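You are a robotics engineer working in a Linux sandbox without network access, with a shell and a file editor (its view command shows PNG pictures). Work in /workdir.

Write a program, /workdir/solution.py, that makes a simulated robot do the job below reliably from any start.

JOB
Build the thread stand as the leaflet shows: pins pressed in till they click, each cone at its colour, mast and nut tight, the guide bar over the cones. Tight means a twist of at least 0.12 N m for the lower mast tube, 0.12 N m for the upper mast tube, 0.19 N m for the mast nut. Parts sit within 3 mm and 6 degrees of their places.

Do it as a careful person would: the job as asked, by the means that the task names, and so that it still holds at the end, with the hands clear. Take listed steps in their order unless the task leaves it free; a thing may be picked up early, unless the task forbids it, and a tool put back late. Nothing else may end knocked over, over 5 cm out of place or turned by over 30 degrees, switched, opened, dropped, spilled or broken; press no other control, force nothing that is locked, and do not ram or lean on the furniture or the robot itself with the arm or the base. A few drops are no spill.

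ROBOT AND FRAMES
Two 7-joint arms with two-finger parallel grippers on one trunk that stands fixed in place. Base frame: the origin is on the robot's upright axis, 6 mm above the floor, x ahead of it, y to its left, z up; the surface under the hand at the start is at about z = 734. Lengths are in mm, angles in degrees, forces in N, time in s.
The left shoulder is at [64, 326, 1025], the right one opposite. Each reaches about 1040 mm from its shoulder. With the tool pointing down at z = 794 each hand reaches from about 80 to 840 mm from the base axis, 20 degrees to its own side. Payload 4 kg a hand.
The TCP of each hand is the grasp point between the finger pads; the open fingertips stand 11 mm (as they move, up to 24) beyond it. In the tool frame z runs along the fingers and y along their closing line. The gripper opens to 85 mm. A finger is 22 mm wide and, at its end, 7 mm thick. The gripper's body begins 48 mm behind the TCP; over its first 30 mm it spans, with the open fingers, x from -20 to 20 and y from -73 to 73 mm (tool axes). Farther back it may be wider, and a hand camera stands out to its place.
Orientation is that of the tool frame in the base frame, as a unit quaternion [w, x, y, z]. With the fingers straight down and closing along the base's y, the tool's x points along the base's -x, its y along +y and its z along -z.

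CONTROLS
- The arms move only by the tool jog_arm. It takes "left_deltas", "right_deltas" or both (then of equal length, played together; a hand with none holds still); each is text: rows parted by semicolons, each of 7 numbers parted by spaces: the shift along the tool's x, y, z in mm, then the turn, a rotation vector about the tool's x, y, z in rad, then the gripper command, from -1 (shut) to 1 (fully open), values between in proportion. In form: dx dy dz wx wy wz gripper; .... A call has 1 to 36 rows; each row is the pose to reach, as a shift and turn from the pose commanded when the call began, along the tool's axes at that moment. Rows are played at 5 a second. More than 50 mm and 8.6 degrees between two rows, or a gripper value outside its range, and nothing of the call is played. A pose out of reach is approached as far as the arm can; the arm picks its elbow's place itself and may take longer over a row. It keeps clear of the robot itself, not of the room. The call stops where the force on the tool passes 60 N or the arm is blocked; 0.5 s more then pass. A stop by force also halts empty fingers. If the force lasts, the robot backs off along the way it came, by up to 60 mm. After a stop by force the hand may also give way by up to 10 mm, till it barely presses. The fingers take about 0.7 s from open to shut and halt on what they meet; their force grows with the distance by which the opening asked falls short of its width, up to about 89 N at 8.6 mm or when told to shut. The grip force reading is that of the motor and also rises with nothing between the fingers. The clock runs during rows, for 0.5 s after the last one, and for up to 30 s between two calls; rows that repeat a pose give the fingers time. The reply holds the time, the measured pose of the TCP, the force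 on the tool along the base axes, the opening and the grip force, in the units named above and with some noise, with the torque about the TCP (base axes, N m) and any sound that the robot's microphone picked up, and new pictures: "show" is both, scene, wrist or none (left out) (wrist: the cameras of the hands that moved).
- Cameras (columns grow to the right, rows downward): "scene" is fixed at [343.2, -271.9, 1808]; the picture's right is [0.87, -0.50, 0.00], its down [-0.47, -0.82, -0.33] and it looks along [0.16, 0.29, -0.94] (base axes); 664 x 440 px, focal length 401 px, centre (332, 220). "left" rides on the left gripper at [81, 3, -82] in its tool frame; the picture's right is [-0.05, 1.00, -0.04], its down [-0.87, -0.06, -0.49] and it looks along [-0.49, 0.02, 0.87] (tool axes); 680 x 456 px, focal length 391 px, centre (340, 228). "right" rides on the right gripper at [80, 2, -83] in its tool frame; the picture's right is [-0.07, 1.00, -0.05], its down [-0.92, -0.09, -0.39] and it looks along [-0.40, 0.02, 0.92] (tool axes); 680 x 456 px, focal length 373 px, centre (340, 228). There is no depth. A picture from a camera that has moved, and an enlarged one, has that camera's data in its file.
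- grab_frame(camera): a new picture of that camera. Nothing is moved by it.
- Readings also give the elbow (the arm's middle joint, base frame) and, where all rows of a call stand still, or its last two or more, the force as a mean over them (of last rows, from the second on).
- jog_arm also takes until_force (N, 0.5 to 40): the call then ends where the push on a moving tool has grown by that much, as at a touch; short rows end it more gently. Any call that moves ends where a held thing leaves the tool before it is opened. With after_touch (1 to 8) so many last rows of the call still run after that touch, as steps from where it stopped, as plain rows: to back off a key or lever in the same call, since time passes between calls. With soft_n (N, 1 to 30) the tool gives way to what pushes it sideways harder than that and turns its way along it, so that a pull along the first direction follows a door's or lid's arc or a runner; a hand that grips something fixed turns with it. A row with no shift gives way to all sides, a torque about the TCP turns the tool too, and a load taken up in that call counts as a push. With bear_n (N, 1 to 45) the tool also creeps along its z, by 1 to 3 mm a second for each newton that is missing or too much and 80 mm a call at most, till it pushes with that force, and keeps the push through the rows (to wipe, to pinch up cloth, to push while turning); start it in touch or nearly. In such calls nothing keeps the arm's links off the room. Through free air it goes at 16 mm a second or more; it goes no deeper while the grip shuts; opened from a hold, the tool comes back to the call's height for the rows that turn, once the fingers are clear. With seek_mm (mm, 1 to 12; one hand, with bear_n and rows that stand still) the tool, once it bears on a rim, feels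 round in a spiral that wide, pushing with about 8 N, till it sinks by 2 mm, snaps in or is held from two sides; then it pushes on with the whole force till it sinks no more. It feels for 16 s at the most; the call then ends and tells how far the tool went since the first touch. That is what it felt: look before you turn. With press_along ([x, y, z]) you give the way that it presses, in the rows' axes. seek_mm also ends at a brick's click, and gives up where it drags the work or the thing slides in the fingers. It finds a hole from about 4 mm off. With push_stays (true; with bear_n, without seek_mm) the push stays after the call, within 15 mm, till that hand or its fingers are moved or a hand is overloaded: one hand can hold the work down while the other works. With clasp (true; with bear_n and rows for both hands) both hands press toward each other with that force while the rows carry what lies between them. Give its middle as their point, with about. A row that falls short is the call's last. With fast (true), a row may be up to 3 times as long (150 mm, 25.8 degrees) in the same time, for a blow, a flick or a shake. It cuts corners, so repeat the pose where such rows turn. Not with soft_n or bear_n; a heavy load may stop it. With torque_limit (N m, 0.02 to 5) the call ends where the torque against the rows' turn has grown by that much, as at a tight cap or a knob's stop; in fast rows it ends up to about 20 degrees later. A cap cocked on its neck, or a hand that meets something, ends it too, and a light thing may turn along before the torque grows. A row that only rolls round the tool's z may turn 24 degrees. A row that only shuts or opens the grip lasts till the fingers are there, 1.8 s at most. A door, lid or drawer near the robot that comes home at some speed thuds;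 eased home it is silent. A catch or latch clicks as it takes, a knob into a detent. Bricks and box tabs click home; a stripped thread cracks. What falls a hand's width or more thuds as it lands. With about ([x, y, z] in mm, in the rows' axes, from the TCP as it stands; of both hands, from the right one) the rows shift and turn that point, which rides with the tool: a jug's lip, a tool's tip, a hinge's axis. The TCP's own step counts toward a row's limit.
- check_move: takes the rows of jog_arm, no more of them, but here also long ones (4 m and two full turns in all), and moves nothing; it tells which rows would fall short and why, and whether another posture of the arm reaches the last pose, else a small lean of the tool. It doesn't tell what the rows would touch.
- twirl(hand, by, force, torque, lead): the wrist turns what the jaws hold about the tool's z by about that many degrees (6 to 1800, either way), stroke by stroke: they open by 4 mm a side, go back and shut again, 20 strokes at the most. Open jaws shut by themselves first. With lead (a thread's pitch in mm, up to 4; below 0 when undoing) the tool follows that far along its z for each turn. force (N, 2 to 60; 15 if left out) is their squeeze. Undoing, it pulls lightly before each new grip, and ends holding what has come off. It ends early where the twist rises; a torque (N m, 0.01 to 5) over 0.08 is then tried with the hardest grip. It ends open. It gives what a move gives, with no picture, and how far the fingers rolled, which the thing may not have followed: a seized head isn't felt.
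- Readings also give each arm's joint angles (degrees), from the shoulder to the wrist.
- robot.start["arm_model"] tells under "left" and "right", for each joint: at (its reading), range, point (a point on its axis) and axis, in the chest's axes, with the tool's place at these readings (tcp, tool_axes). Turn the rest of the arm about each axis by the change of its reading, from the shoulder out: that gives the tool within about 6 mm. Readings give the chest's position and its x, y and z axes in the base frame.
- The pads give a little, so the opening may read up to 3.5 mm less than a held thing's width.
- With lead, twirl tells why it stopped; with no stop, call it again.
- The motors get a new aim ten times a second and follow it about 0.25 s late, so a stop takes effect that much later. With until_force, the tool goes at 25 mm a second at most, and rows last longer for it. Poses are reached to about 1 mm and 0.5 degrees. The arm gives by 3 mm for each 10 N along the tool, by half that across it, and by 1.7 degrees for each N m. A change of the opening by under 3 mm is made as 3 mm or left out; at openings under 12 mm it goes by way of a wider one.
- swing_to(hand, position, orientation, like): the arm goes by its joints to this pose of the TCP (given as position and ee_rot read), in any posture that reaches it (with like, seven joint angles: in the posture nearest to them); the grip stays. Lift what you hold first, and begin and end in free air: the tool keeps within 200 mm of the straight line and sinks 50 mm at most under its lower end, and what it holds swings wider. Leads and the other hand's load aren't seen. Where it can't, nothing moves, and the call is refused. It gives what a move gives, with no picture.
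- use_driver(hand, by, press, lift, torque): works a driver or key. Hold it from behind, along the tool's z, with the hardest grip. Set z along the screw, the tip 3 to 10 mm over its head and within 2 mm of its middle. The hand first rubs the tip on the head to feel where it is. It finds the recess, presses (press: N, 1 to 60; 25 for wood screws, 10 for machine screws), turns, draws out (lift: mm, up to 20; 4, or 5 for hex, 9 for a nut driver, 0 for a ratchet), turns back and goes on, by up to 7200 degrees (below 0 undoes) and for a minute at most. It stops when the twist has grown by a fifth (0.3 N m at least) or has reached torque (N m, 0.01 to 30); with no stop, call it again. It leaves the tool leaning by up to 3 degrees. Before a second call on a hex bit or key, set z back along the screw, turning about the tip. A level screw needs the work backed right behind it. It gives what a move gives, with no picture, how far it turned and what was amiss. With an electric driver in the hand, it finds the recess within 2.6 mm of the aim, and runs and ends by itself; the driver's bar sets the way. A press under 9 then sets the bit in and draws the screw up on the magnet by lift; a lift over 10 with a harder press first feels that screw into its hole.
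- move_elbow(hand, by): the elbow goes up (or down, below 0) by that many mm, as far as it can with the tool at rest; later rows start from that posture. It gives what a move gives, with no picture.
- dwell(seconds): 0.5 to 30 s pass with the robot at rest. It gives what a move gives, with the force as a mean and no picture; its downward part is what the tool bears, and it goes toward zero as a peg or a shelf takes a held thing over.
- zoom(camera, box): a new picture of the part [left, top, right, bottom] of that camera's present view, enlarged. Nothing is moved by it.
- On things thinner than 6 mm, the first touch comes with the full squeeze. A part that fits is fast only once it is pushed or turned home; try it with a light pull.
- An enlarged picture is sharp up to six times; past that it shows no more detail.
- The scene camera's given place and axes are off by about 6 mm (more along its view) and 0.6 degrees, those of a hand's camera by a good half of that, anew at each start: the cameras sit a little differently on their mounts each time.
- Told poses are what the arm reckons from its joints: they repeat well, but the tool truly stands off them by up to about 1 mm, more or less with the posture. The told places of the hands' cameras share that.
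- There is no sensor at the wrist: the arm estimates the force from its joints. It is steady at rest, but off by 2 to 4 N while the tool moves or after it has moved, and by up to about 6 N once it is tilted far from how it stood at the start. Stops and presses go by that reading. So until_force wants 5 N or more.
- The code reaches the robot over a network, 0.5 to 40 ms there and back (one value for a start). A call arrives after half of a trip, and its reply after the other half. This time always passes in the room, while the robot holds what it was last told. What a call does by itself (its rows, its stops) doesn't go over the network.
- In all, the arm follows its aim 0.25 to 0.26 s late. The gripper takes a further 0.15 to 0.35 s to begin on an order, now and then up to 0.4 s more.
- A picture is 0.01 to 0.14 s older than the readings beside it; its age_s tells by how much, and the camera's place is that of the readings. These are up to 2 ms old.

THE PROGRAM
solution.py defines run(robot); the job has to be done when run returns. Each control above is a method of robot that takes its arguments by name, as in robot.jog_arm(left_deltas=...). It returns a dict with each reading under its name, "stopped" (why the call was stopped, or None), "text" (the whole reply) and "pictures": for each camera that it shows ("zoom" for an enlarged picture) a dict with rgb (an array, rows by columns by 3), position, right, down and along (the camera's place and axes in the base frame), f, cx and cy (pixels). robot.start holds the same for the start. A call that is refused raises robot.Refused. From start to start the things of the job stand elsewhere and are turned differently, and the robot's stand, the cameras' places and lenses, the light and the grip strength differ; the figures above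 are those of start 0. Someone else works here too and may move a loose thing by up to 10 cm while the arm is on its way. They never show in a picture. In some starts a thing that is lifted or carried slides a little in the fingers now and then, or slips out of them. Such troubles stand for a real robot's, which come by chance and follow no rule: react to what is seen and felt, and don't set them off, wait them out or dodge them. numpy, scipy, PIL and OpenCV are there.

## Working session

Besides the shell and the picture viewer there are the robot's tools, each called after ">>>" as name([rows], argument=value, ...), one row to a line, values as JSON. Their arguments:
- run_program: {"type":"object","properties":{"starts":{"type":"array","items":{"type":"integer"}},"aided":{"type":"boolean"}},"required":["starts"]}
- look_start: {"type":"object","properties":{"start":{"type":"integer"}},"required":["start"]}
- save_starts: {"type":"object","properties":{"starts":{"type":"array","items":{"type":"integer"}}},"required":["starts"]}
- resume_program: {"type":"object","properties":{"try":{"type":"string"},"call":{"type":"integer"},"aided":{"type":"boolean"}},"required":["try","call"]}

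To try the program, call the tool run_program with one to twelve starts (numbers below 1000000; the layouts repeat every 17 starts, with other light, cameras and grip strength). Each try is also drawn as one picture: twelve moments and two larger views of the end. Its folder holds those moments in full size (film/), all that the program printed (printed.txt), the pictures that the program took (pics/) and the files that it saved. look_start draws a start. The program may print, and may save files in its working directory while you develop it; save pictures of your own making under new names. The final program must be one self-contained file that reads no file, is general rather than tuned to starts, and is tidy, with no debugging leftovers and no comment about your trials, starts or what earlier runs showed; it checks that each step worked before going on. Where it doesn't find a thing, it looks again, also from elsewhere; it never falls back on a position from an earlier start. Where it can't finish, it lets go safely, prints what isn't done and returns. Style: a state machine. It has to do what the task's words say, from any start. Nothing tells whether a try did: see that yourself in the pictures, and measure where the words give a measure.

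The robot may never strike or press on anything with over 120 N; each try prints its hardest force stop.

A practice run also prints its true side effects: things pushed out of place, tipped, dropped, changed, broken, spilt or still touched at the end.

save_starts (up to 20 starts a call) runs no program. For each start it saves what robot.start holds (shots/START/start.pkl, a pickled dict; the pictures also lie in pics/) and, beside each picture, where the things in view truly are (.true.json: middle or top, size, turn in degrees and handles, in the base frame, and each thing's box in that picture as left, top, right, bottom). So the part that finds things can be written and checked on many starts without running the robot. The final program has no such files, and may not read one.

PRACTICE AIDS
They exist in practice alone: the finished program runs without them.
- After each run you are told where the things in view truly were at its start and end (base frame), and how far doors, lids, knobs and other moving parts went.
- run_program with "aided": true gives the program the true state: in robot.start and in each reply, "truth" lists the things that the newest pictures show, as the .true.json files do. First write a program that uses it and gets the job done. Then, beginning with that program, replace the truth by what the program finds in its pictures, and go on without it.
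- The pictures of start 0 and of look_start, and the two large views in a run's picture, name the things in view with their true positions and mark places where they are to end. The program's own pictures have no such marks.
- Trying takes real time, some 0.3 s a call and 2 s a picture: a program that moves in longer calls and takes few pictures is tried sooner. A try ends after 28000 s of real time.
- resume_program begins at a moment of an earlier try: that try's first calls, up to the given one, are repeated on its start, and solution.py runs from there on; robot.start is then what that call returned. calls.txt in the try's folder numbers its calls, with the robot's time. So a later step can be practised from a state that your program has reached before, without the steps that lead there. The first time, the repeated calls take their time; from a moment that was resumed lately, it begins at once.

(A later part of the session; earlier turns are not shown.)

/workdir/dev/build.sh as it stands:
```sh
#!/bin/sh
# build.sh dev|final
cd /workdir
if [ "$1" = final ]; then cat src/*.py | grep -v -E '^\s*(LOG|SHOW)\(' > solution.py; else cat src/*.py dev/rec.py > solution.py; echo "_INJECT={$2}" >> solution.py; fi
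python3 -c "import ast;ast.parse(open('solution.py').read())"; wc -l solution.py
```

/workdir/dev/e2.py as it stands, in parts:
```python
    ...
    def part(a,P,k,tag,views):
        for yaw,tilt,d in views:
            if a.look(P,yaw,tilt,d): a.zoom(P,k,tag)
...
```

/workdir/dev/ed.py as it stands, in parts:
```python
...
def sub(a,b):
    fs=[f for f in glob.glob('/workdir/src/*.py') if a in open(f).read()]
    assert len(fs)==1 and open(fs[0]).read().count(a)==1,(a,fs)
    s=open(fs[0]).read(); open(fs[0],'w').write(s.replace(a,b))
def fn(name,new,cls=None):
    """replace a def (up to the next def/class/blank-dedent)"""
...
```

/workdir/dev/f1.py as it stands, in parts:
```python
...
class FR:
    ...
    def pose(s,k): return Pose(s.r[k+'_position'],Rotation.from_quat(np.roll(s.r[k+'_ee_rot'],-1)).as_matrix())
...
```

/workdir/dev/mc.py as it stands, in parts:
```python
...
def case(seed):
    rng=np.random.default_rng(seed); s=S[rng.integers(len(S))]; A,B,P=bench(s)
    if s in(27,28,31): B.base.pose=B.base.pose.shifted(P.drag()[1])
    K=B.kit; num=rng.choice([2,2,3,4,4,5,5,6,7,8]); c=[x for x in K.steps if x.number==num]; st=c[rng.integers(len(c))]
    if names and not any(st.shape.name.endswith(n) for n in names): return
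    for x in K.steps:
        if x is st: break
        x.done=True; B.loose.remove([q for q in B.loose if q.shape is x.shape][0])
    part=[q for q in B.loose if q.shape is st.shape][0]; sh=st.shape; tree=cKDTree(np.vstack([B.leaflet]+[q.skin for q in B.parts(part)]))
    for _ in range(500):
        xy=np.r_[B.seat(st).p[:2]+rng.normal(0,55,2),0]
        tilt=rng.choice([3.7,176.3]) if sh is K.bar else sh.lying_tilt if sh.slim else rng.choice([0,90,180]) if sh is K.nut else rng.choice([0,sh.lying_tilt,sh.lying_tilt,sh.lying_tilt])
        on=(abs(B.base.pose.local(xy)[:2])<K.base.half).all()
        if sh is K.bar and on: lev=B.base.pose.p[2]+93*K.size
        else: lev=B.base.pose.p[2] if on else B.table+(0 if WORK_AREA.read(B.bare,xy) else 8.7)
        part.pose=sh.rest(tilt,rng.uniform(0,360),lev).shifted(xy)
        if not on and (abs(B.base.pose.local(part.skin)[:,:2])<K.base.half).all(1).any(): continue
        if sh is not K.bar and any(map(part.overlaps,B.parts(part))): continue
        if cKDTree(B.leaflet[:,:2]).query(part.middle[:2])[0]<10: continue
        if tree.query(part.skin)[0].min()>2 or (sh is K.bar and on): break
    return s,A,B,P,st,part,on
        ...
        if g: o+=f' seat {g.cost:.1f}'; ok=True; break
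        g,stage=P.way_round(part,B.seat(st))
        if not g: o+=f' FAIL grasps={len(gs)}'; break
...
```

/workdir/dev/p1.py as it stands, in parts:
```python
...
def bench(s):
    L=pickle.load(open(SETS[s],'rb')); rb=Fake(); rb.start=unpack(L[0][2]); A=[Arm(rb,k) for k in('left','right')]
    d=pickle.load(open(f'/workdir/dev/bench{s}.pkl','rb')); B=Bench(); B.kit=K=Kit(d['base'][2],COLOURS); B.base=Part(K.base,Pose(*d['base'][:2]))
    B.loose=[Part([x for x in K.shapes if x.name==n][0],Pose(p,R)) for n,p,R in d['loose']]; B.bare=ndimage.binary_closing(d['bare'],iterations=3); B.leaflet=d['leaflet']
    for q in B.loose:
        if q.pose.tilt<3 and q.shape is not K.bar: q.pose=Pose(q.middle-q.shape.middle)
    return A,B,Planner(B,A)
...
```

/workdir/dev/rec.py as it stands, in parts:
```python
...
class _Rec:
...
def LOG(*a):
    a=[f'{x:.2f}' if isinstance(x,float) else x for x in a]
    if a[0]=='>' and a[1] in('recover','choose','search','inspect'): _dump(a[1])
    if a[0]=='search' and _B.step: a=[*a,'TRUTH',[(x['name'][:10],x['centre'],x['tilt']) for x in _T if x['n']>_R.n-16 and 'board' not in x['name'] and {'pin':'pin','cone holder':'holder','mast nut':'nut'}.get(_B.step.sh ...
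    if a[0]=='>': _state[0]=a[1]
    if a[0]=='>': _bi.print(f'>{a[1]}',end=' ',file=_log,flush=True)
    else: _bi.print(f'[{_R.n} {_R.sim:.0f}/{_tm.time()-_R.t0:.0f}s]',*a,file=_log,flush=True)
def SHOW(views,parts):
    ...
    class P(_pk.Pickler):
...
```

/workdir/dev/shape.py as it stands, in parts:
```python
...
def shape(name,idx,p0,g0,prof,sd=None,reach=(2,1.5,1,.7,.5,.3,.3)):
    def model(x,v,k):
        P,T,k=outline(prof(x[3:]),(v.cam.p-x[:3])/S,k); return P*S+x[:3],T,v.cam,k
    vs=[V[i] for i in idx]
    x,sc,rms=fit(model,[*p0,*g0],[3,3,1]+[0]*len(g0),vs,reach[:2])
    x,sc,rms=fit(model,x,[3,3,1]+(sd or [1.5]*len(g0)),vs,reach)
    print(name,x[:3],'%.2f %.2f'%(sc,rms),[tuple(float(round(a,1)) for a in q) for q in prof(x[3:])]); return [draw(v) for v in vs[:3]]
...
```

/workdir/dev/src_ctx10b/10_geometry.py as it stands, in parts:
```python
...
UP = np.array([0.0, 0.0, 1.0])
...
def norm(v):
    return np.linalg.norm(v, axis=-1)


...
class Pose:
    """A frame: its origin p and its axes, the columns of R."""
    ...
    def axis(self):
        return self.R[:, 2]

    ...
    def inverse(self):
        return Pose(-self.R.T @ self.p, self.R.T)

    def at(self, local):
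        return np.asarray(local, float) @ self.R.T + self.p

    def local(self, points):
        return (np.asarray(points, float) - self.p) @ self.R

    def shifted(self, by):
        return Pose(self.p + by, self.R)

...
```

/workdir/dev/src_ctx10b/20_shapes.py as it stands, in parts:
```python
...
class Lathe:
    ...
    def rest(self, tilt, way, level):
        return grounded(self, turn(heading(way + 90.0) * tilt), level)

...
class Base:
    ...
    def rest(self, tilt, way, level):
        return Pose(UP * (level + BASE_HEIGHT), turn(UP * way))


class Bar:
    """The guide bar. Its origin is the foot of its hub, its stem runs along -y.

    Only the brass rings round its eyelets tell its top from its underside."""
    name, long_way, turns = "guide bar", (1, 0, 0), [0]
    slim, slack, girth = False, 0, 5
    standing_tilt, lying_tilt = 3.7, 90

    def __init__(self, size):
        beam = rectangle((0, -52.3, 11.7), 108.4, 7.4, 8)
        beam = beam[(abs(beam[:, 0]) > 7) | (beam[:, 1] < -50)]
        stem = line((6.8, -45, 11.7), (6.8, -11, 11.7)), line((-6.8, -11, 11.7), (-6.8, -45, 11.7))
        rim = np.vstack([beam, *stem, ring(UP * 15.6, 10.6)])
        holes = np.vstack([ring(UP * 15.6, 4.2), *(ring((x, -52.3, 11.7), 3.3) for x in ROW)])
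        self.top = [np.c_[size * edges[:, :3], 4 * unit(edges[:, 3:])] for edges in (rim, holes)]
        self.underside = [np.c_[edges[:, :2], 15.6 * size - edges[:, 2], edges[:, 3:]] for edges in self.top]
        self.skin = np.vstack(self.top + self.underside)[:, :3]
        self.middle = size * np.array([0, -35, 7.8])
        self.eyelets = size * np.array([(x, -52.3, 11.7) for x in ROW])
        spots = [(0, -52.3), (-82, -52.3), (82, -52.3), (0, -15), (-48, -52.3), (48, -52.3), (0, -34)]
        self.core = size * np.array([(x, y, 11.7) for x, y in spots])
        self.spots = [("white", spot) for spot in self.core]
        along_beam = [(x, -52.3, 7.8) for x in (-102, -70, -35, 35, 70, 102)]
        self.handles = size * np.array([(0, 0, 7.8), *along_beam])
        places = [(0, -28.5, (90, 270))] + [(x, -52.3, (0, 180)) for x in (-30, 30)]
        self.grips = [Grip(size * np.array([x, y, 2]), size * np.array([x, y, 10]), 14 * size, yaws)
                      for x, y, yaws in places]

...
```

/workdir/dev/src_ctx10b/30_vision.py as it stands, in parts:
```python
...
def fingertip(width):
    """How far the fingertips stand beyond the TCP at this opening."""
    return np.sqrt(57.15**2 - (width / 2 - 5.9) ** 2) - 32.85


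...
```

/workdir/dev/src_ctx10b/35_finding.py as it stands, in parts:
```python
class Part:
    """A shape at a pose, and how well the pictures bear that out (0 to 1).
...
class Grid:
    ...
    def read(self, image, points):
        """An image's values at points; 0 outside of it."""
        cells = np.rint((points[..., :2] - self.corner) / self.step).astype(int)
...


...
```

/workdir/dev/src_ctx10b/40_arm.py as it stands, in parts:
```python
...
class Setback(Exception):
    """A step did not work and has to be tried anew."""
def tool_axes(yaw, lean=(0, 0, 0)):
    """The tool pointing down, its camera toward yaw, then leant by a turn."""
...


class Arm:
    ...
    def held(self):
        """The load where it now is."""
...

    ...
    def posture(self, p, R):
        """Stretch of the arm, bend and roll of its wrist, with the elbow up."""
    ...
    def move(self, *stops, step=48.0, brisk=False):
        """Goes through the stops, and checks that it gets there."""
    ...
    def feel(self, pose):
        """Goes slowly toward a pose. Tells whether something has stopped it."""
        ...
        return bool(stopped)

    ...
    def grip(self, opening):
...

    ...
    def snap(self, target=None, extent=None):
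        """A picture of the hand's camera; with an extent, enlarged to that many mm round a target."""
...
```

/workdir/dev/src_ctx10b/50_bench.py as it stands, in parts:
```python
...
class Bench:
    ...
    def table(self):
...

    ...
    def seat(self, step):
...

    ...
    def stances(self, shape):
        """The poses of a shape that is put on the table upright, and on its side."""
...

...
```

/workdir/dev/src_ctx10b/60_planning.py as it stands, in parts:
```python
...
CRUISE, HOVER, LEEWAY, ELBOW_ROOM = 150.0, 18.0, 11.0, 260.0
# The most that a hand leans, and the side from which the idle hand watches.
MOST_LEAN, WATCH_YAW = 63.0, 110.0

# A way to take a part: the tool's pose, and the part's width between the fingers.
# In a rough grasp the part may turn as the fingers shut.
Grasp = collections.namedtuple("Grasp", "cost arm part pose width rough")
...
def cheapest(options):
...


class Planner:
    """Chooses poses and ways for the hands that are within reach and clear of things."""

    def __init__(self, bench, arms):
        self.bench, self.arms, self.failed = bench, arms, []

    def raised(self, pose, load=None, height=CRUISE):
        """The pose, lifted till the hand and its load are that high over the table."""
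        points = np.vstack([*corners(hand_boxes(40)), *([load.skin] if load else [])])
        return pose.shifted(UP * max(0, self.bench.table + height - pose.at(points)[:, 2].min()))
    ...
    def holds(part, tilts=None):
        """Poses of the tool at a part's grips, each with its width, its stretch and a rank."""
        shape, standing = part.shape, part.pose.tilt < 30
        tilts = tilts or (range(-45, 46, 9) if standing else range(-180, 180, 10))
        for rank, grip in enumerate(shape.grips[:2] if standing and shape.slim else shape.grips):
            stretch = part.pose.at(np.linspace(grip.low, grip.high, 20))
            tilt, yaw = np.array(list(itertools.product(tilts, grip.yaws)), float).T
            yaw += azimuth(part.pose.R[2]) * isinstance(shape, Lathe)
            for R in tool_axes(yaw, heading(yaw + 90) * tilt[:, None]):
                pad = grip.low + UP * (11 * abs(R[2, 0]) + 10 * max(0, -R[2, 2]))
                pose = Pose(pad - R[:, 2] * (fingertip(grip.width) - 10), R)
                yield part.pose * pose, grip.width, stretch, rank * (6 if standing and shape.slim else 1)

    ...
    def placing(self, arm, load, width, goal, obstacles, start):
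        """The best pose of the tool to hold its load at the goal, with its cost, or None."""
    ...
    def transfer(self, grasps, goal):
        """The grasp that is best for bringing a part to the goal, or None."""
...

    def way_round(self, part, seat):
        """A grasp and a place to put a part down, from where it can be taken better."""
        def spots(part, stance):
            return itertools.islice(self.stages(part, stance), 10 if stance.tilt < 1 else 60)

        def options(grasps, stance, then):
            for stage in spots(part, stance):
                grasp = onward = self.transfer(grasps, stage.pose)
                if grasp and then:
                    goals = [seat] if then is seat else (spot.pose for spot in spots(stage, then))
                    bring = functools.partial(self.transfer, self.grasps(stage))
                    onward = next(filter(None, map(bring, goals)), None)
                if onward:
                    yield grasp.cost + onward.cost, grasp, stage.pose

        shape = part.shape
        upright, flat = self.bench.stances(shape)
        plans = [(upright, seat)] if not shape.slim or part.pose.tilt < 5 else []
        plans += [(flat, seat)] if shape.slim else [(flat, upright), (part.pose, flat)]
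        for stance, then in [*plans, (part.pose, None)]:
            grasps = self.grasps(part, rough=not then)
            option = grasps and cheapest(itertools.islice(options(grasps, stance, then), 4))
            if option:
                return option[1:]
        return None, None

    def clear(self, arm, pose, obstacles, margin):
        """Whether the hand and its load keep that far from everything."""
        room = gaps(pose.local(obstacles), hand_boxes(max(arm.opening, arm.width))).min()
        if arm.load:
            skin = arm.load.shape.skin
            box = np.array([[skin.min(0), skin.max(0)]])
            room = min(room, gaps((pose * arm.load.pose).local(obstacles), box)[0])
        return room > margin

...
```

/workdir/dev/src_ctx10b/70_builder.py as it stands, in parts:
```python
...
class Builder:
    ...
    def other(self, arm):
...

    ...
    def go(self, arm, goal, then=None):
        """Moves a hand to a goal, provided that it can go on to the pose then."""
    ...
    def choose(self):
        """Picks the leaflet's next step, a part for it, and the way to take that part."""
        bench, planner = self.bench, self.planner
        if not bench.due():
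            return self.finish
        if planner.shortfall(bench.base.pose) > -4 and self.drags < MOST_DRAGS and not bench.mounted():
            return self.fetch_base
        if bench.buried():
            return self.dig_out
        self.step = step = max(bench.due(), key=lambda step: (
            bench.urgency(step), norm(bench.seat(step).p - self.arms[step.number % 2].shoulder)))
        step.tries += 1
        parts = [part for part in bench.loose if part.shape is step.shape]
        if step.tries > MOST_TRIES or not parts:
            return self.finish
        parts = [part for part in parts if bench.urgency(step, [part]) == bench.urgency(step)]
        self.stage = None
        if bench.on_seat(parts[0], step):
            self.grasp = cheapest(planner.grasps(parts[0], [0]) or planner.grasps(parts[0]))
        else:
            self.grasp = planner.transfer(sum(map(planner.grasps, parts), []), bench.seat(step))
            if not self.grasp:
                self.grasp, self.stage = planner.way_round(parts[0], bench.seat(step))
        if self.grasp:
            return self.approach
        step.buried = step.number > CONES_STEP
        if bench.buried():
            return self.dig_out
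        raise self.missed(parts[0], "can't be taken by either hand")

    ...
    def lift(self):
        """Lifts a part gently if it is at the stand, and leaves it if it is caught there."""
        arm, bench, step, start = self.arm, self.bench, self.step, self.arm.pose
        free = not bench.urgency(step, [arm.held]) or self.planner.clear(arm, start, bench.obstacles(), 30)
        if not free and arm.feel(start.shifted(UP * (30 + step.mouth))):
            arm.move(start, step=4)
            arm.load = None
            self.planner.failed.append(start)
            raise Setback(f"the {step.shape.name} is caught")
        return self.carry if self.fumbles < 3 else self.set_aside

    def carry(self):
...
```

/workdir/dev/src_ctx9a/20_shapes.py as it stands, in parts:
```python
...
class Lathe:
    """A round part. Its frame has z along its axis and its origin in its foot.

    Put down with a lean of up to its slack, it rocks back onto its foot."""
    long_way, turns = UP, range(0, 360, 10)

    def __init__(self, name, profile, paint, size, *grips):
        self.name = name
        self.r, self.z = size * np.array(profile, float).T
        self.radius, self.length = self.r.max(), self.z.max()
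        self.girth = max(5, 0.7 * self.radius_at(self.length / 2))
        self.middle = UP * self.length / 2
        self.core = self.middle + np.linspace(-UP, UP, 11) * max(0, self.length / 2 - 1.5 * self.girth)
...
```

```bash
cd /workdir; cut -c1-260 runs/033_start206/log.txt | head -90
```

```text
>begin >search [799 1418/13s] base 0.73 [ 634.5 -194.9  755.6]
[799 1418/13s] stands guide bar [([486.0, -45.0, 751.0], 180, 0.33), ([484.0, -33.0, 757.0], 176, 0.21)]
[799 1418/14s] leans guide bar [([483.0, -43.0, 742.0], 179, 0.57), ([486.0, -45.0, 751.0], 180, 0.33)]
[799 1418/14s] search [518.8 -35.1 758.2] 4 [('guide bar', [483.0, -43.0, 742.0], 0.57, 179)] TRUTH []
>inspect >choose >approach [799 1418/36s] PLAN guide bar left 2.58 [508.6 -81.1 763.5] lean 0.00 urg 0 rough [571.5 -77.3 754.1]
[805 1455/73s] seen 0.48 0.47 0.57 [0.8 0.4 0. ]
>take [806 1458/77s] down True [ 0.9 -0.9 -1.1]
[807 1460/79s] width 15.60 15.33 [-41.8  54.5  12.7]
>lift >carry [807 1460/79s] place 0.10 [534.7 -19.2 766.9] 0.11 (592.0611077940972, 52.134033706572225, 106.16315662014289)
>put_down [810 1469/96s] put [ 0.3 -0.6  0. ]
>search [825 1487/118s] CHECK left hand would fall short: row 4, 5, 6 (row 4: the arm would meet the robot's body; short by 4.0 mm and 0.0 degrees; no clear posture reaches the last pose from here; it does with the tool turned by [-11.0, 4.0, -9.0] degrees abo
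[826 1487/118s] CHECK left hand would fall short: row 3, 4, 5, 6 (row 3: the arm would meet the robot's body; short by 35.0 mm and 0.0 degrees; no clear posture reaches the last pose from here; it does with the tool turned by [-10.0, 4.0, -10.0] degrees about 
[833 1497/128s] base 0.66 [ 634.7 -194.8  755.6]
[833 1497/129s] stands guide bar [([536.0, -64.0, 744.0], 175, 0.62), ([503.0, -47.0, 757.0], 178, 0.11)]
[833 1497/129s] search [535.  -19.8 758.2] 4 [('guide bar', [536.0, -64.0, 744.0], 0.62, 175)] TRUTH []
>inspect >choose >approach [833 1497/147s] PLAN guide bar left 2.34 [534.6 -18.8 763.7] lean 0.00 urg 0 rough [570.3 -78.1 755.4]
[839 1527/176s] seen 0.57 0.58 0.62 [0.1 0.2 0. ]
>take [840 1531/180s] down True [-0.2 -0.  -1.1]
[841 1532/183s] width 16.00 15.60 [-42.4  51.8   7.6]
>lift >carry [841 1532/183s] place 0.00 [536.3 -20.4 762.9] 0.10 (592.6112075334383, 51.6259776242893, 106.07313547073872)
>put_down [844 1538/193s] put [0.6 0.4 0.1]
>search [859 1557/215s] CHECK left hand would fall short: row 4, 5, 6 (row 4: the arm would meet the robot's body; short by 3.0 mm and 0.0 degrees; no clear posture reaches the last pose from here; it does with the tool turned by [-11.0, 4.0, -9.0] degrees abo
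[860 1557/215s] CHECK left hand would fall short: row 3, 4, 5, 6 (row 3: the arm would meet the robot's body; short by 34.0 mm and 0.0 degrees; no clear posture reaches the last pose from here; it does with the tool turned by [-10.0, 4.0, -10.0] degrees about 
[867 1566/225s] base 0.74 [ 634.8 -194.8  755.6]
[867 1566/226s] stands guide bar [([539.0, -66.0, 744.0], 174, 0.63), ([506.0, -50.0, 748.0], 177, 0.09)]
[867 1566/226s] search [536.9 -20.1 758.2] 4 [('guide bar', [539.0, -66.0, 744.0], 0.63, 174)] TRUTH []
>inspect >choose >approach [867 1566/241s] PLAN guide bar left 2.39 [537.1 -20.5 763.7] lean 0.00 urg 0 rough [570.2 -77.7 755.9]
[873 1591/265s] seen 0.55 0.57 0.63 [-0.  -0.1  0. ]
>take [874 1595/269s] down True [-0.5 -0.9 -1.2]
[875 1596/271s] width 16.00 15.61 [-41.3  51.7   7.1]
>lift >carry [875 1596/271s] place 0.00 [535.6 -21.3 762.8] 0.10 (592.5238716148305, 51.605145898673186, 106.55130132380759)
>put_down [878 1602/281s] put [0.8 0.4 0.2]
>search [893 1621/304s] CHECK left hand would fall short: row 4, 5, 6 (row 4: the arm would meet the robot's body; short by 3.0 mm and 0.0 degrees; no clear posture reaches the last pose from here; it does with the tool turned by [-11.0, 4.0, -9.0] degrees abo
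[894 1621/304s] CHECK left hand would fall short: row 3, 4, 5, 6 (row 3: the arm would meet the robot's body; short by 34.0 mm and 0.0 degrees; no clear posture reaches the last pose from here; it does with the tool turned by [-10.0, 4.0, -10.0] degrees about 
[900 1630/314s] base 0.70 [ 634.9 -194.8  755.6]
[900 1630/314s] stands guide bar [([539.0, -65.0, 744.0], 174, 0.66), ([503.0, -50.0, 749.0], 178, 0.1)]
[900 1630/314s] search [536.4 -20.9 758.2] 4 [('guide bar', [539.0, -65.0, 744.0], 0.66, 174)] TRUTH []
>inspect >choose >approach [900 1630/330s] PLAN guide bar left 2.37 [536.7 -19.9 763.7] lean 0.00 urg 0 rough [570.2 -77.7 755.9]
[906 1656/355s] seen 0.55 0.57 0.66 [0.2 0.1 0. ]
>take [907 1660/359s] down True [ 0.5  0.2 -1. ]
[908 1662/361s] width 16.00 15.59 [-42.4  51.3   7.2]
>lift >carry [908 1662/361s] place 0.00 [536.6 -20.2 763. ] 0.15 (592.9758254847058, 51.7275954470639, 106.02510269353216)
>put_down [911 1668/371s] put [-0.1 -0.2 -0. ]
>search [926 1687/394s] CHECK left hand would fall short: row 5, 6 (row 5: the arm would meet the robot's body; short by 5.0 mm and 0.0 degrees; no clear posture reaches the last pose from here; it does with the tool turned by [-11.0, 4.0, -9.0] degrees about 
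[927 1687/394s] CHECK left hand would fall short: row 3, 4, 5, 6 (row 3: the arm would meet the robot's body; short by 33.0 mm and 0.0 degrees; no clear posture reaches the last pose from here; it does with the tool turned by [-10.0, 4.0, -10.0] degrees about 
[934 1696/405s] base 0.73 [ 634.8 -194.7  755.6]
[934 1696/405s] stands guide bar [([538.0, -67.0, 744.0], 176, 0.62), ([503.0, -50.0, 751.0], 177, 0.1)]
[934 1696/405s] search [536.5 -20.5 758.2] 4 [('guide bar', [538.0, -67.0, 744.0], 0.62, 176)] TRUTH []
>inspect >choose >approach [934 1696/421s] PLAN guide bar left 2.36 [536.3 -21.1 764.1] lean 0.00 urg 0 rough [570.4 -77.7 754.9]
[940 1722/447s] seen 0.54 0.53 0.62 [-0.   0.3  0. ]
>take [941 1726/451s] down True [-0.2 -1.  -1.4]
[942 1728/453s] width 16.00 15.48 [-40.9  51.9   7.7]
>lift >carry [942 1728/453s] place 0.00 [535.8 -21.5 762.6] 0.02 (593.4194573901813, 51.82974667818691, 106.30465350235482)
[944 1729/455s] !! Setback: the left arm stopped in row 5 (left hand): the held thing left the tool; the commanded pose is now the measured one
>recover >search [959 1746/475s] CHECK left hand would fall short: row 4, 5, 6 (row 4: the arm would meet the robot's body; short by 3.0 mm and 0.0 degrees; no clear posture reaches the last pose from here; it does with the tool turned by [-11.0, 4.0, -9.0] de
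[960 1746/475s] CHECK left hand would fall short: row 3, 4, 5, 6 (row 3: the arm would meet the robot's body; short by 34.0 mm and 0.0 degrees; no clear posture reaches the last pose from here; it does with the tool turned by [-10.0, 4.0, -10.0] degrees about 
[967 1755/486s] base 0.72 [ 634.7 -194.7  755.6]
[967 1755/486s] stands guide bar [([540.0, -63.0, 744.0], 175, 0.63), ([634.0, -195.0, 959.0], 0, 0.0)]
[967 1755/486s] search [537.2 -21.7 758.2] 4 [('guide bar', [540.0, -63.0, 744.0], 0.63, 175)] TRUTH []
>inspect >choose >approach [967 1755/503s] PLAN guide bar left 2.36 [538.3 -17.5 763.7] lean 0.00 urg 0 rough [570.4 -77.7 755. ]
[973 1784/530s] seen 0.54 0.53 0.63 [0.2 0.1 0. ]
>take [974 1788/534s] down True [ 0.7  0.3 -1.2]
[975 1789/536s] width 16.00 15.53 [-42.3  51.6   7.7]
>lift >carry [975 1789/536s] place 0.00 [536.6 -20.2 762.8] 0.14 (593.8608193337309, 52.032899410919434, 106.21396502304916)
>put_down [978 1795/546s] put [-0.3 -0.2  0.3]
>search [993 1814/569s] CHECK left hand would fall short: row 4, 5, 6 (row 4: the arm would meet the robot's body; short by 5.0 mm and 0.0 degrees; no clear posture reaches the last pose from here; it does with the tool turned by [-11.0, 4.0, -9.0] degrees abo
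[994 1814/569s] CHECK left hand would fall short: row 3, 4, 5, 6 (row 3: the arm would meet the robot's body; short by 34.0 mm and 0.0 degrees; no clear posture reaches the last pose from here; it does with the tool turned by [-10.0, 4.0, -10.0] degrees about 
[1001 1824/579s] base 0.73 [ 634.8 -194.8  755.6]
[1001 1824/580s] stands guide bar [([538.0, -66.0, 745.0], 175, 0.64), ([505.0, -49.0, 749.0], 176, 0.1)]
[1001 1824/580s] search [536.3 -20.4 758.2] 4 [('guide bar', [538.0, -66.0, 745.0], 0.64, 175)] TRUTH []
>inspect >choose >approach [1001 1824/596s] PLAN guide bar left 2.34 [536.3 -20.8 764.1] lean 0.00 urg 0 rough [570.3 -78.  755.5]
[1007 1850/621s] seen 0.56 0.57 0.64 [ 0.1  0.4 -0. ]
>take [1008 1854/625s] down True [ 0.1 -0.5 -1.5]
[1009 1855/627s] width 16.00 15.57 [-41.9  51.4   6.8]
>lift >carry [1009 1855/627s] place 0.00 [536.4 -20.9 762.5] 0.38 (593.6087958086271, 51.85426604270669, 106.69753379138976)
>put_down [1012 1861/637s] put [ 0.6 -0.1  0.6]
>search [1027 1879/658s] CHECK left hand would fall short: row 4, 5, 6 (row 4: the arm would meet the robot's body; short by 3.0 mm and 0.0 degrees; no clear posture reaches the last pose from here; it does with the tool turned by [-11.0, 4.0, -9.0] degrees ab
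[1028 1879/658s] CHECK left hand would fall short: row 3, 4, 5, 6 (row 3: the arm would meet the robot's body; short by 32.0 mm and 0.0 degrees; no clear posture reaches the last pose from here; it does with the tool turned by [-10.0, 4.0, -10.0] degrees about
[1034 1888/667s] base 0.74 [ 634.5 -194.8  755.6]
[1034 1888/668s] stands guide bar [([538.0, -67.0, 744.0], 175, 0.63), ([634.0, -195.0, 959.0], 0, 0.0)]
[1034 1888/668s] search [537.1 -21.1 758.2] 4 [('guide bar', [538.0, -67.0, 744.0], 0.63, 175)] TRUTH []
>inspect >choose >approach [1034 1888/683s] PLAN guide bar left 2.37 [536.9 -21.5 763.5] lean 0.00 urg 0 rough [570.2 -78.  755.5]
[1040 1914/708s] seen 0.53 0.55 0.63 [0.  0.1 0. ]
>take [1041 1918/712s] down True [-0.6 -0.1 -1. ]
[1042 1920/714s] width 16.00 15.63 [-42.2  52.    7.5]
>lift >carry [1042 1920/714s] place 0.00 [535.9 -20.5 763. ] 0.03 (592.9534105815229, 51.806336014868606, 106.29670277604744)
>put_down [1045 1925/723s] put [0.6 0.3 0.2]
>search [1060 1944/744s] CHECK left hand would fall short: row 4, 5, 6 (row 4: the arm would meet the robot's body; short by 3.0 mm and 0.0 degrees; no clear posture reaches the last pose from here; it does with the tool turned by [-11.0, 4.0, -9.0] degrees ab
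[1061 1944/744s] CHECK left hand would fall short: row 3, 4, 5, 6 (row 3: the arm would meet the robot's body; short by 33.0 mm and 0.0 degrees; no clear posture reaches the last pose from here; it does with the tool turned by [-10.0, 4.0, -10.0] degrees about
[1068 1953/754s] base 0.73 [ 634.8 -194.8  755.6]
```

```bash
cd /workdir; for f in 50_bench 60_planning 70_builder; do diff dev/src_ctx9a/$f.py src/$f.py; done | cut -c1-130; diff dev/src_ctx9a/20_shapes.py src/20_shapes.py | grep -n -i tilt
```

```text
139a140,143
>     def stances(self, shape):
>         """The poses of a shape that is put on the table upright, and on its side."""
>         return [shape.rest(tilt, 0, self.table) for tilt in (shape.standing_tilt, shape.lying_tilt)]
> 
147,148c151,152
<             level = {"stands": board + 1, "leans": table, "lies": higher}[manner]
<             return [shape.rest(2, way, level) for way in range(0, 360, 3)]
---
>             stances = {"stands": [(2, board + 1)], "leans": [(2, table)], "lies": [(2, higher), (90, table)]}
>             return [shape.rest(tilt, way, level) for tilt, level in stances[manner] for way in range(0, 360, 3)]
188c192
<         return part
---
>         return faced(part, views)
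256c260
<         return likeliest(fits)
---
>         return faced(likeliest(fits), views)
349a354,372
> 
> 
> def faced(part, views):
>     """The part; if it is the guide bar, turned so that its top is the face that shows the brass rings.
> 
>     Where the pictures show too little detail, its top is taken to be up."""
>     if not isinstance(part.shape, Bar):
>         return part
>     eyelets, vote = part.shape.eyelets, 0.6 * part.pose.axis[2]
>     spots = part.pose.at(eyelets[:, None] + np.outer([-3.6, 3.6, -9, 9], [1, 0, 0]))
>     for view in views:
>         blue = sample(view.smooth[..., 2], view.project(spots))
>         rings, beam = blue[:, :2].mean(1), blue[:, 2:].mean(1).clip(1)
>         sights = part.pose.local(view.camera.p) - eyelets
>         detail = view.f * unit(sights)[:, 2] / norm(sights) * view.shows(spots).all(1)
>         vote += detail**3 @ (0.81 - rings / beam).clip(-0.3, 0.15)
>     if vote < 0:
>         part.pose = part.pose.turned(turn(180 * part.pose.R[:, 1]), part.middle)
>     return part
124a125
>         most_lean = 30 if shape in (kit.bar, kit.nut) and not staged else MOST_LEAN
129c130
<             if not 0 <= lean < (30 if screwed and shape is kit.nut else MOST_LEAN):
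---
>             if not 0 <= lean < most_lean:
180,181c181,185
<         def options(grasps, stance):
<             for stage in itertools.islice(self.stages(part, stance), 10 if stance is upright else 60):
---
>         def spots(part, stance):
>             return itertools.islice(self.stages(part, stance), 10 if stance.tilt < 1 else 60)
> 
>         def options(grasps, stance, then):
>             for stage in spots(part, stance):
183,186c187,190
<                 if grasp and stance is not part.pose:
<                     stood = upright.shifted(stage.middle * [1, 1, 0])
<                     goal = stood if stance is flat and shape.slack else seat
<                     onward = self.transfer(self.grasps(stage), goal)
---
>                 if grasp and then:
>                     goals = [seat] if then is seat else (spot.pose for spot in spots(stage, then))
>                     bring = functools.partial(self.transfer, self.grasps(stage))
>                     onward = next(filter(None, map(bring, goals)), None)
191,198c195,202
<         upright, flat = (shape.rest(tilt, 0, self.bench.table) for tilt in (0, shape.lying_tilt))
<         stands = isinstance(shape, Lathe) and (shape.slack or part.pose.tilt < 5)
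<         for rough, stances in (False, [upright, flat] if stands else [flat]), (True, [part.pose]):
<             grasps = self.grasps(part, rough=rough)
<             for stance in stances if grasps else ():
<                 option = cheapest(itertools.islice(options(grasps, stance), 4))
<                 if option:
<                     return option[1:]
---
>         upright, flat = self.bench.stances(shape)
>         plans = [(upright, seat)] if not shape.slim or part.pose.tilt < 5 else []
>         plans += [(flat, seat)] if shape.slim else [(flat, upright), (part.pose, flat)]
>         for stance, then in [*plans, (part.pose, None)]:
>             grasps = self.grasps(part, rough=not then)
>             option = grasps and cheapest(itertools.islice(options(grasps, stance, then), 4))
>             if option:
>                 return option[1:]
377,378c377,378
<         upright, flat = (part.shape.rest(tilt, 0, 0) for tilt in (0, part.shape.lying_tilt))
<         for stance in [upright] * bool(part.shape.slack) + [flat, part.pose]:
---
>         upright, flat = self.bench.stances(part.shape)
>         for stance in [flat, part.pose] if part.shape.slim else [upright, flat, part.pose]:
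10:>     long_way, turns, standing_tilt = UP, range(0, 360, 10), 0
23:<     slim, slack, girth, lying_tilt = False, 0, 5, 3.7
26:>     standing_tilt, lying_tilt = 3.7, 90
```

```bash
cd /workdir && cat dev/ed.py | head -20; cat > /tmp/e.py <<'E'
exec(open('/workdir/dev/ed.py').read())
import re as _re
old=open('/workdir/dev/src_ctx9a/60_planning.py').read()
w=old[old.index('    def way_round('):old.index('    def clear(')]
fn('way_round', w.rstrip('\n')+'''

    def exchange(self, giver, load, seat):
        """Poses of both hands, high over the table, for passing a load on; with their cost, or None."""
        taker, obstacles, options = self.arms[giver is self.arms[0]], self.bench.obstacles(), []
        for hold, width, _, rank in self.holds(Part(load.shape, Pose()), [0]):
            taken = Part(load.shape, hold.inverse())
            between = taken.pose * load.pose.inverse()
            span = norm(between.at(UP * fingertip(width))[:2])
            detour = not self.placing(taker, taken, width, seat, obstacles, taker.pose)
            for yaw, lean in itertools.product(range(0, 360, 30), (45, 90)) if span > 55 else ():
                take = Pose(MEETING + UP * self.bench.table, tool_axes(yaw, [-lean * taker.sign, 0, 0]))
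                give = take * between
                strain = max(taker.strain(take.p, take.R), giver.strain(give.p, give.R))
                if strain < 0.8 and give.axis[1] * taker.sign > 0.6 and give.axis[2] < 0.2:
                    options.append((strain + 3 * detour + 0.1 * rank + 60 / span, give, take))
        return cheapest(options)
''', cls='Planner')
sub('''MOST_LEAN, WATCH_YAW = 63.0, 110.0
''','''MOST_LEAN, WATCH_YAW = 63.0, 110.0
# Where the hands meet, its height counted from the table.
MEETING = np.array([480.0, 0.0, 400.0])
''')
sub("enumerate(shape.grips[:2] if standing and shape.slim else shape.grips)","enumerate(shape.grips[:2 if shape.slim else 3] if standing else shape.grips)")
sub('''    def stances(self, shape):
        """The poses of a shape that is put on the table upright, and on its side."""
        return [shape.rest(tilt, 0, self.table) for tilt in (shape.standing_tilt, shape.lying_tilt)]

''','')
sub("long_way, turns, standing_tilt = UP, range(0, 360, 10), 0","long_way, turns = UP, range(0, 360, 10)")
sub('''    slim, slack, girth = False, 0, 5
    standing_tilt, lying_tilt = 3.7, 90
''','''    slim, slack, girth, lying_tilt = False, 0, 5, 3.7
''')
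sub("for x in (-30, 30)]","for x in (-30, 30, -64, 64)]")
sub('''        upright, flat = self.bench.stances(part.shape)
        for stance in [flat, part.pose] if part.shape.slim else [upright, flat, part.pose]:
''','''        upright, flat = (part.shape.rest(tilt, 0, 0) for tilt in (0, part.shape.lying_tilt))
        for stance in [upright] * bool(part.shape.slack) + [flat, part.pose]:
''')
sub('''            stances = {"stands": [(2, board + 1)], "leans": [(2, table)], "lies": [(2, higher), (90, table)]}
            return [shape.rest(tilt, way, level) for tilt, level in stances[manner] for way in range(0, 360, 3)]
''','''            stances = {"stands": [(2, board + 1)], "leans": [(2, table)], "lies": [(2, higher), (90, table)]}
            return [shape.rest(tilt, way, level) for tilt, level in stances[manner]
                    for way in range(0, 360, 3)]
''')
sub('''            self.grasp = planner.transfer(sum(map(planner.grasps, parts), []), bench.seat(step))
            if not self.grasp:
''','''            grasps = sum(map(planner.grasps, parts), [])
            self.grasp = planner.transfer(grasps, bench.seat(step)) or planner.relay(grasps, bench.seat(step))
            if not self.grasp:
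''')
sub('''    def clear(self, arm, pose, obstacles, margin):''','''    def relay(self, grasps, seat):
        """The grasp that is best for passing an overturned guide bar to the other hand, or None."""
        options = []
        for grasp in grasps:
            load = Part(grasp.part.shape, grasp.pose.inverse() * grasp.part.pose)
            exchange = overturned(load) and self.exchange(grasp.arm, load, seat)
            options += [grasp._replace(cost=grasp.cost + exchange[0])] if exchange else []
        return cheapest(options)

    def clear(self, arm, pose, obstacles, margin):''')
sub('''class Planner:
''','''def overturned(load):
    """Whether a load is the guide bar, held from its underside or its edge."""
    return isinstance(load.shape, Bar) and load.pose.tilt < 120


class Planner:
''')
sub('''        return self.carry if self.fumbles < 3 else self.set_aside
''','''        if self.fumbles >= 3:
            return self.set_aside
        return self.hand_over if overturned(arm.load) and not self.stage else self.carry

    def hand_over(self):
        """Passes the guide bar to the other hand, which takes it from its top."""
        giver, taker, width = self.arm, self.other(self.arm), self.grasp.width
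        exchange = self.planner.exchange(giver, giver.load, self.bench.seat(self.step))
        if not exchange:
            raise Setback("the guide bar can't be passed on as it is held")
        _, give, take = exchange
        self.go(giver, give)
        take = giver.pose * give.inverse() * take
        LOG('hand over', exchange[0], giver.pose.p - give.p, giver.joints, give.p, give.R[:, 0], take.R[:, 0])
        taker.opening, taker.watched = width + 2 * LEEWAY, None
        try:
            taker.move(take.shifted(-150 * take.axis), take.shifted(-40 * take.axis))
            SHOW([taker.snap(), giver.snap()], [giver.held])
            taker.feel(take)
            taker.grip(0)
            LOG('taken', taker.width, width, taker.pose.p - take.p, taker.joints, _R.last[taker.side+'_wrist_force'])
            if abs(taker.width - width) > 3:
                raise Setback("the other hand has missed the guide bar")
            taker.load = Part(giver.load.shape, taker.pose.inverse() * giver.held.pose)
            giver.load, self.arm = None, taker
        finally:
            empty = self.other(self.arm)
            empty.grip(width + 2 * LEEWAY)
            empty.move(empty.pose.shifted(-150 * empty.pose.axis))
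        return self.carry
''')
E
python3 /tmp/e.py; python3 - <<'E'
s=open('/workdir/dev/mc.py').read()
s=s.replace("        g,stage=P.way_round","        g=P.relay(gs,B.seat(st))\n        if g:\n            ld=Part(part.shape,g.pose.inverse()*part.pose); c,gv,tk=P.exchange(g.arm,ld,B.seat(st)); T=A[g.arm is A[0]]; o+=f' relay {g.arm.side} {g.cost:.1f} {c:.1f} hold {ld.pose.inverse().p.round()} take {(gv*ld.pose).local(tk.p).round()} {np.round(g.arm.posture(gv.p,gv.R))} {np.round(T.posture(tk.p,tk.R))}'; ok=True; break\n        g,stage=P.way_round").replace("rng.choice([3.7,176.3])","rng.choice([3.7,176.3,176.3,90])")
open('/workdir/dev/mc.py','w').write(s)
E
timeout 200 dev/two.sh dev/mc.py 50 bar | cut -c1-230
```

```text
import glob
def sub(a,b):
    fs=[f for f in glob.glob('/workdir/src/*.py') if a in open(f).read()]
    assert len(fs)==1 and open(fs[0]).read().count(a)==1,(a,fs)
    s=open(fs[0]).read(); open(fs[0],'w').write(s.replace(a,b))
def fn(name,new,cls=None):
    """replace a def (up to the next def/class/blank-dedent)"""
    import ast
    hits=[]
    for f in glob.glob('/workdir/src/*.py'):
        t=ast.parse(open(f).read())
        for n in t.body:
            for m in ([n] if cls is None else [])+(n.body if isinstance(n,ast.ClassDef) and cls in(None,n.name) else []):
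                if isinstance(m,(ast.FunctionDef,ast.ClassDef)) and m.name==name: hits.append((f,min([m.lineno]+[d.lineno for d in m.decorator_list]),m.end_lineno))
    assert len(hits)==1,(name,hits)
    f,a,b=hits[0]; L=open(f).read().split('\n'); new=new.strip('\n')
    L[a-1:b+(not new)]=new.split('\n') if new else []; open(f,'w').write('\n'.join(L))
seed 14 L20 guide bar on=True loc=[-17. -30. 119.] tilt 90 az 62 reach 702: stage@90 2.7 True stage@4 3.0 False seat 2.3 4s
seed 28 L28 guide bar on=True loc=[  9.  22. 112.] tilt 90 az -62 reach 650: stage@4 5.3 False seat 2.1 1s
seed 72 L35 guide bar on=True loc=[17.  6. 96.] tilt 4 az 16 reach 556: seat 2.4 0s
seed 74 L21 guide bar on=True loc=[  5.  -8. 114.] tilt 90 az -45 reach 514: seat 3.8 0s
seed 76 L27 guide bar on=True loc=[-39.  11.  95.] tilt 4 az -61 reach 671: stage@4 4.4 False seat 0.8 1s
seed 100 L30 guide bar on=True loc=[70. 43. 97.] tilt 4 az -149 reach 619: seat 0.9 0s
seed 104 L29 guide bar on=True loc=[  9. -13.  97.] tilt 4 az 174 reach 539: seat 2.0 0s
seed 108 L17 guide bar on=False loc=[136.  80. -10.] tilt 176 az 54 reach 609: relay right 2.8 1.0 hold [ 66. -50. -17.] take [  0. -27.  26.] [400.  73. -28.] [434.  88.  98.] 1s
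seed 120 L23 guide bar on=True loc=[ 29.  -6. 102.] tilt 4 az 60 reach 583: seat 2.4 0s
seed 122 L31 guide bar on=True loc=[-26.  37. 101.] tilt 4 az -154 reach 599: seat 0.9 0s
seed 146 L32 guide bar on=True loc=[-19.  28. 102.] tilt 176 az 175 reach 598: relay right 2.0 0.8 hold [-71. -53. -16.] take [ 31. -54.  26.] [601.  96.  73.] [ 436.   88. -111.] 1s
seed 194 L35 guide bar on=True loc=[-45.  20.  96.] tilt 4 az -74 reach 590: seat 1.8 0s
seed 196 L22 guide bar on=True loc=[ 25. -35. 119.] tilt 90 az 52 reach 551: stage@90 1.8 True stage@90 1.7 True stage@90 1.7 True stage@90 1.7 True 32s
seed 206 L26 guide bar on=True loc=[67. -1. 98.] tilt 4 az 109 reach 539: seat 2.1 0s
seed 220 L30 guide bar on=False loc=[-127.  118.    7.] tilt 90 az -21 reach 439: stage@90 1.7 True stage@90 1.6 True stage@90 1.6 True stage@90 1.6 True 26s
bar 15 ok 0.87 stages 0.67 t 4.5 max 32
seed 5 L28 guide bar on=True loc=[-69.   8.  95.] tilt 176 az -61 reach 576: relay right 1.8 0.9 hold [-61. -50. -14.] take [ -0. -27.  26.] [369.  92.  90.] [434.  88.   8.] 1s
seed 9 L24 guide bar on=False loc=[ 36. 119. -10.] tilt 176 az -43 reach 680: relay right 2.0 0.8 hold [ 66. -50. -17.] take [-29. -50.  26.] [ 598.   96. -106.] [ 437.   88. -110.] 1s
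seed 13 L32 guide bar on=False loc=[-38. 209.   7.] tilt 90 az -123 reach 419: stage@4 3.3 False seat 0.4 1s
seed 17 L29 guide bar on=True loc=[12. 38. 97.] tilt 176 az 125 reach 549: relay right 2.8 1.0 hold [-70. -51. -16.] take [ -0. -28.  26.] [560.  83.  98.] [436.  88. -50.] 1s
seed 55 L35 guide bar on=False loc=[136. 126.   8.] tilt 90 az -64 reach 388: stage@90 1.8 True stage@90 1.7 True stage@90 1.7 True stage@90 1.7 True 29s
seed 117 L20 guide bar on=True loc=[-85.   9. 120.] tilt 90 az -11 reach 704: stage@90 2.8 True stage@90 1.6 True stage@90 1.6 True stage@90 1.6 True 21s
bar 6 ok 0.67 stages 1.17 t 8.9 max 29
```

```bash
cd /workdir && dev/build.sh dev && echo "_RESUME=('028_start206',787)" >> solution.py
```

```text
2349 solution.py
```

>>> resume_program(try="028_start206", call=787)

```text
start 206: the program ran to its end; ended at 1707 s after 116 calls; force stops 0; side effects: none; picture: runs/034_start206/film.png
truly, at the start (base frame, mm): thread stand base middle [634.0, -195.0, 752.0], turned 69.0 degrees; cone holder middle [623.0, 221.0, 763.0], turned -108.0 degrees; red thread cone middle [450.0, -564.0, 790.0], turned 93.0 degrees; cone holder middle [625.0, 139.0, 763.0], turned 70.0 degrees; yellow thread cone middle [469.0, -484.0, 790.0], turned -5.0 degrees; cone holder middle [639.0, 63.0, 763.0], turned 103.0 degrees; green thread cone middle [606.0, -722.0, 760.0], turned 164.0 degrees; cone holder middle [626.0, 2.0, 763.0], turned -77.0 degrees; blue thread cone middle [678.0, -495.0, 790.0], turned 57.0 degrees; thread guide bar middle [782.0, 113.0, 755.0], turned -101.0 degrees; spool pin middle [691.0, 179.0, 788.0], turned 3.0 degrees; spool pin middle [693.0, 140.0, 788.0], turned 166.0 degrees; spool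 pin middle [696.0, 101.0, 788.0], turned 7.0 degrees; spool pin middle [691.0, 35.0, 786.0], turned -147.0 degrees; lower mast tube middle [631.0, -432.0, 801.0], turned -13.0 degrees; upper mast tube middle [572.0, -406.0, 809.0], turned 145.0 degrees
truly, at the end (base frame, mm): thread stand base middle [634.0, -195.0, 752.0], turned 69.0 degrees; red thread cone middle [615.0, -290.0, 806.0], turned 132.0 degrees; yellow thread cone middle [639.0, -232.0, 806.0], turned 13.0 degrees; green thread cone middle [664.0, -171.0, 806.0], turned 32.0 degrees; blue thread cone middle [686.0, -111.0, 806.0], turned 80.0 degrees; thread guide bar middle [624.0, -191.0, 959.0], turned 69.0 degrees; lower mast tube middle [602.0, -182.0, 810.0], turned 149.0 degrees; upper mast tube middle [602.0, -182.0, 915.0], turned 168.0 degrees; mast nut middle [602.0, -182.0, 974.0], turned -148.0 degrees; thread cone board middle [556.0, -492.0, 747.0], turned -101.0 degrees; spool pin board middle [709.0, 121.0, 749.0], turned -87.0 degrees
truly, parts that move: drawer box front wall turns from 90 (shut) to 0 (open) degrees: 0 at the start, 0 to 0 on the way, 0 at the end; drawer box right front ear turns from 90 (shut) to 0 (open) degrees: 0 at the start, 0 to 0 on the way, 0 at the end; drawer box right inner wall turns from 90 (shut) to 0 (open) degrees: 0 at the start, 0 to 0 on the way, 0 at the end
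[903] The thread stand is built.
```

```bash
cd /workdir; cp -r src dev/src_ctx10c; cut -c1-220 runs/034_start206/log.txt | head -60; ls runs/034_start206
```

```text
>begin >search [799 1418/13s] base 0.72 [ 634.6 -194.9  755.6]
[799 1418/14s] stands guide bar [([486.0, -45.0, 751.0], 180, 0.31), ([483.0, -32.0, 752.0], 176, 0.2)]
[799 1418/15s] leans guide bar [([484.0, -43.0, 742.0], 178, 0.52), ([486.0, -45.0, 751.0], 180, 0.31)]
[799 1418/15s] search [518.8 -35.1 758.2] 4 [('guide bar', [484.0, -43.0, 742.0], 0.52, 178)] TRUTH []
>inspect >choose >approach [799 1418/18s] PLAN guide bar left 1.76 [ 513.2 -103.   763.9] lean 1.51 urg 0  None
[805 1437/37s] seen 0.46 0.46 0.52 [0.4 0.7 0. ]
>take [806 1441/40s] down True [-0.2  0.  -0.9]
[807 1442/42s] width 15.60 14.08 [-64.1  52.7  13.9]
>lift >hand_over [809 1448/52s] hand over 0.74 [ 1.   0.3 -1.2] [ -6.6  41.5  -7.   89.4 -85.6  87.9  40.6] [ 574.5   40.2 1138.4] [ 1. -0.  0.] [ 1.  0. -0.]
[814 1458/72s] taken 15.60 14.08 [ 0.4 -0.7  0. ] [ -1.8  32.7  -6.2 108.3 -90.3  85.5  50.8] [-0.1, -3.2, 1.4]
>carry [816 1461/76s] place 0.01 [ 639.3 -228.8  977.8] 0.28 (644.1460471622929, 80.32186473665219, 58.55679505227297)
>align [822 1468/89s] base 0.02 [ 634.4 -194.8  755.6]
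[822 1468/89s] support 0.40 [ 0.4 -0.2  0. ]
[822 1468/89s] anchor upper mast tube 0.62 [-0.5 -1.  -0.7]
[822 1468/90s] held 0.71 0.71 [ 0.6 -0.2 -0.2] 1.29 off [ -5.1 -10.3  45.1] 15.60
>insert [824 1474/102s] height [-0.   0.1 -0.5]
>fasten >swivel >release >verify [830 1480/119s] base 0.52 [ 634.4 -194.5  755.6]
[830 1480/119s] support 0.28 [ 0.5 -0.5  0. ]
[830 1480/119s] anchor upper mast tube 0.48 [-0.4 -0.5 -0.5]
[830 1480/119s] VERIFY guide bar 0.70 [-0.   0.5 -0.2] 2.62 0.89 True
>check_bar [832 1480/121s] track 0.63 0.03 [-0.1 -0.3  0. ]
[834 1480/123s] BAR 0.69 0.05 2.94 [ 0.   0.1 -0. ]
>choose >approach [834 1480/124s] PLAN mast nut right 1.53 [ 478.3 -389.6  774. ] lean 0.00 urg 0  None
[837 1485/129s] seen 0.62 0.63 0.72 [-0.3  0.1 -0. ]
>take [839 1490/135s] width 26.40 26.35 [-0.2 -0.1 27. ]
>lift >carry [839 1490/135s] place 0.06 [ 601.  -181.7  994.7] 0.30 (625.2785171159966, 78.96119597797261, 93.20641331707044)
>align [843 1495/146s] base 0.75 [ 634.1 -195.   755.6]
[843 1495/146s] support 0.20 [0.4 0.2 0. ]
[843 1495/147s] anchor upper mast tube 0.40 [ 0.4 -1.3 -0.7]
[843 1495/147s] held 0.60 0.60 [ 0.4  0.  -0.9] 0.56 off [  4.5 -10.7  27.9] 26.40
>insert [845 1498/157s] height [0.4 0.  6.4]
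>fasten >screw [846 1508/207s] twirl 180.00 2 None [ 601.2 -182.   999.4] [ 27.4 -75.7]
[850 1524/256s] twirl 180.00 2 None [ 601.  -182.4  998.7] [ 23.2 -90. ]
[854 1541/307s] twirl 180.00 2 None [ 601.6 -182.1  998.8] [ 22.1 -90.4]
[858 1558/359s] twirl 180.00 2 None [ 601.4 -182.6  998.6] [ 21.3 -90.9]
[862 1575/409s] twirl 179.00 2 None [ 601.1 -182.2  998. ] [ 20.8 -91.1]
[866 1592/462s] twirl 180.00 2 None [ 601.3 -182.4  997.6] [ 20.5 -91.4]
[870 1608/515s] twirl 180.00 2 None [ 601.3 -182.2  997.3] [ 20.2 -91.5]
[874 1625/570s] twirl 180.00 2 None [ 600.9 -183.1  997.1] [ 19.9 -91.4]
[878 1642/625s] twirl 180.00 2 None [ 601.4 -182.2  996.7] [ 19.7 -91.4]
[882 1658/679s] twirl 180.00 2 None [ 602.1 -182.   996.4] [ 19.6 -91.6]
[886 1684/764s] twirl 119.00 3 the twist at the wrist rose to the torque asked for [ 601.7 -182.1  997. ] [-1.1 -9.9]
[887 1697/813s] twirl 1.00 2 the twist at the wrist rose to the torque asked for [ 601.6 -182.2  997.3] [  0.1 -14.7]
>tighten [890 1698/820s] track 0.58 0.09 [0.3 0.2 0. ]
[891 1700/829s] tighten 0.06 True -15.90
[893 1700/831s] track 0.60 -0.02 [-0.   0.1  0. ]
>release >verify [897 1703/840s] base 0.55 [ 634.5 -194.3  755.6]
[897 1703/840s] support 0.11 [ 0.1 -0.4  0. ]
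[897 1703/840s] anchor upper mast tube 0.46 [ 0.1 -1.3 -2. ]
[897 1703/840s] VERIFY mast nut 0.55 [-0.1 -0.7  0.9] 0.30 0.01 True
>check_bar [899 1703/841s] track 0.61 0.00 [-0.1 -0.4  0. ]
[901 1703/843s] BAR 0.58 -0.03 0.03 [ 0.7  0.1 -0.4]
>choose [903 1707/846s] !! The thread stand is built.
calls.pks
calls.txt
film
film.png
log.txt
pics
printed.txt
show0799.jpg
show0805.jpg
show0812.jpg
show0822.jpg
show0830.jpg
show0832.jpg
show0834.jpg
show0837.jpg
show0843.jpg
show0890.jpg
show0893.jpg
show0897.jpg
show0899.jpg
show0901.jpg
solution.py
state0787_search.pkl
state0799_choose.pkl
state0799_inspect.pkl
state0834_choose.pkl
state0901_choose.pkl
```

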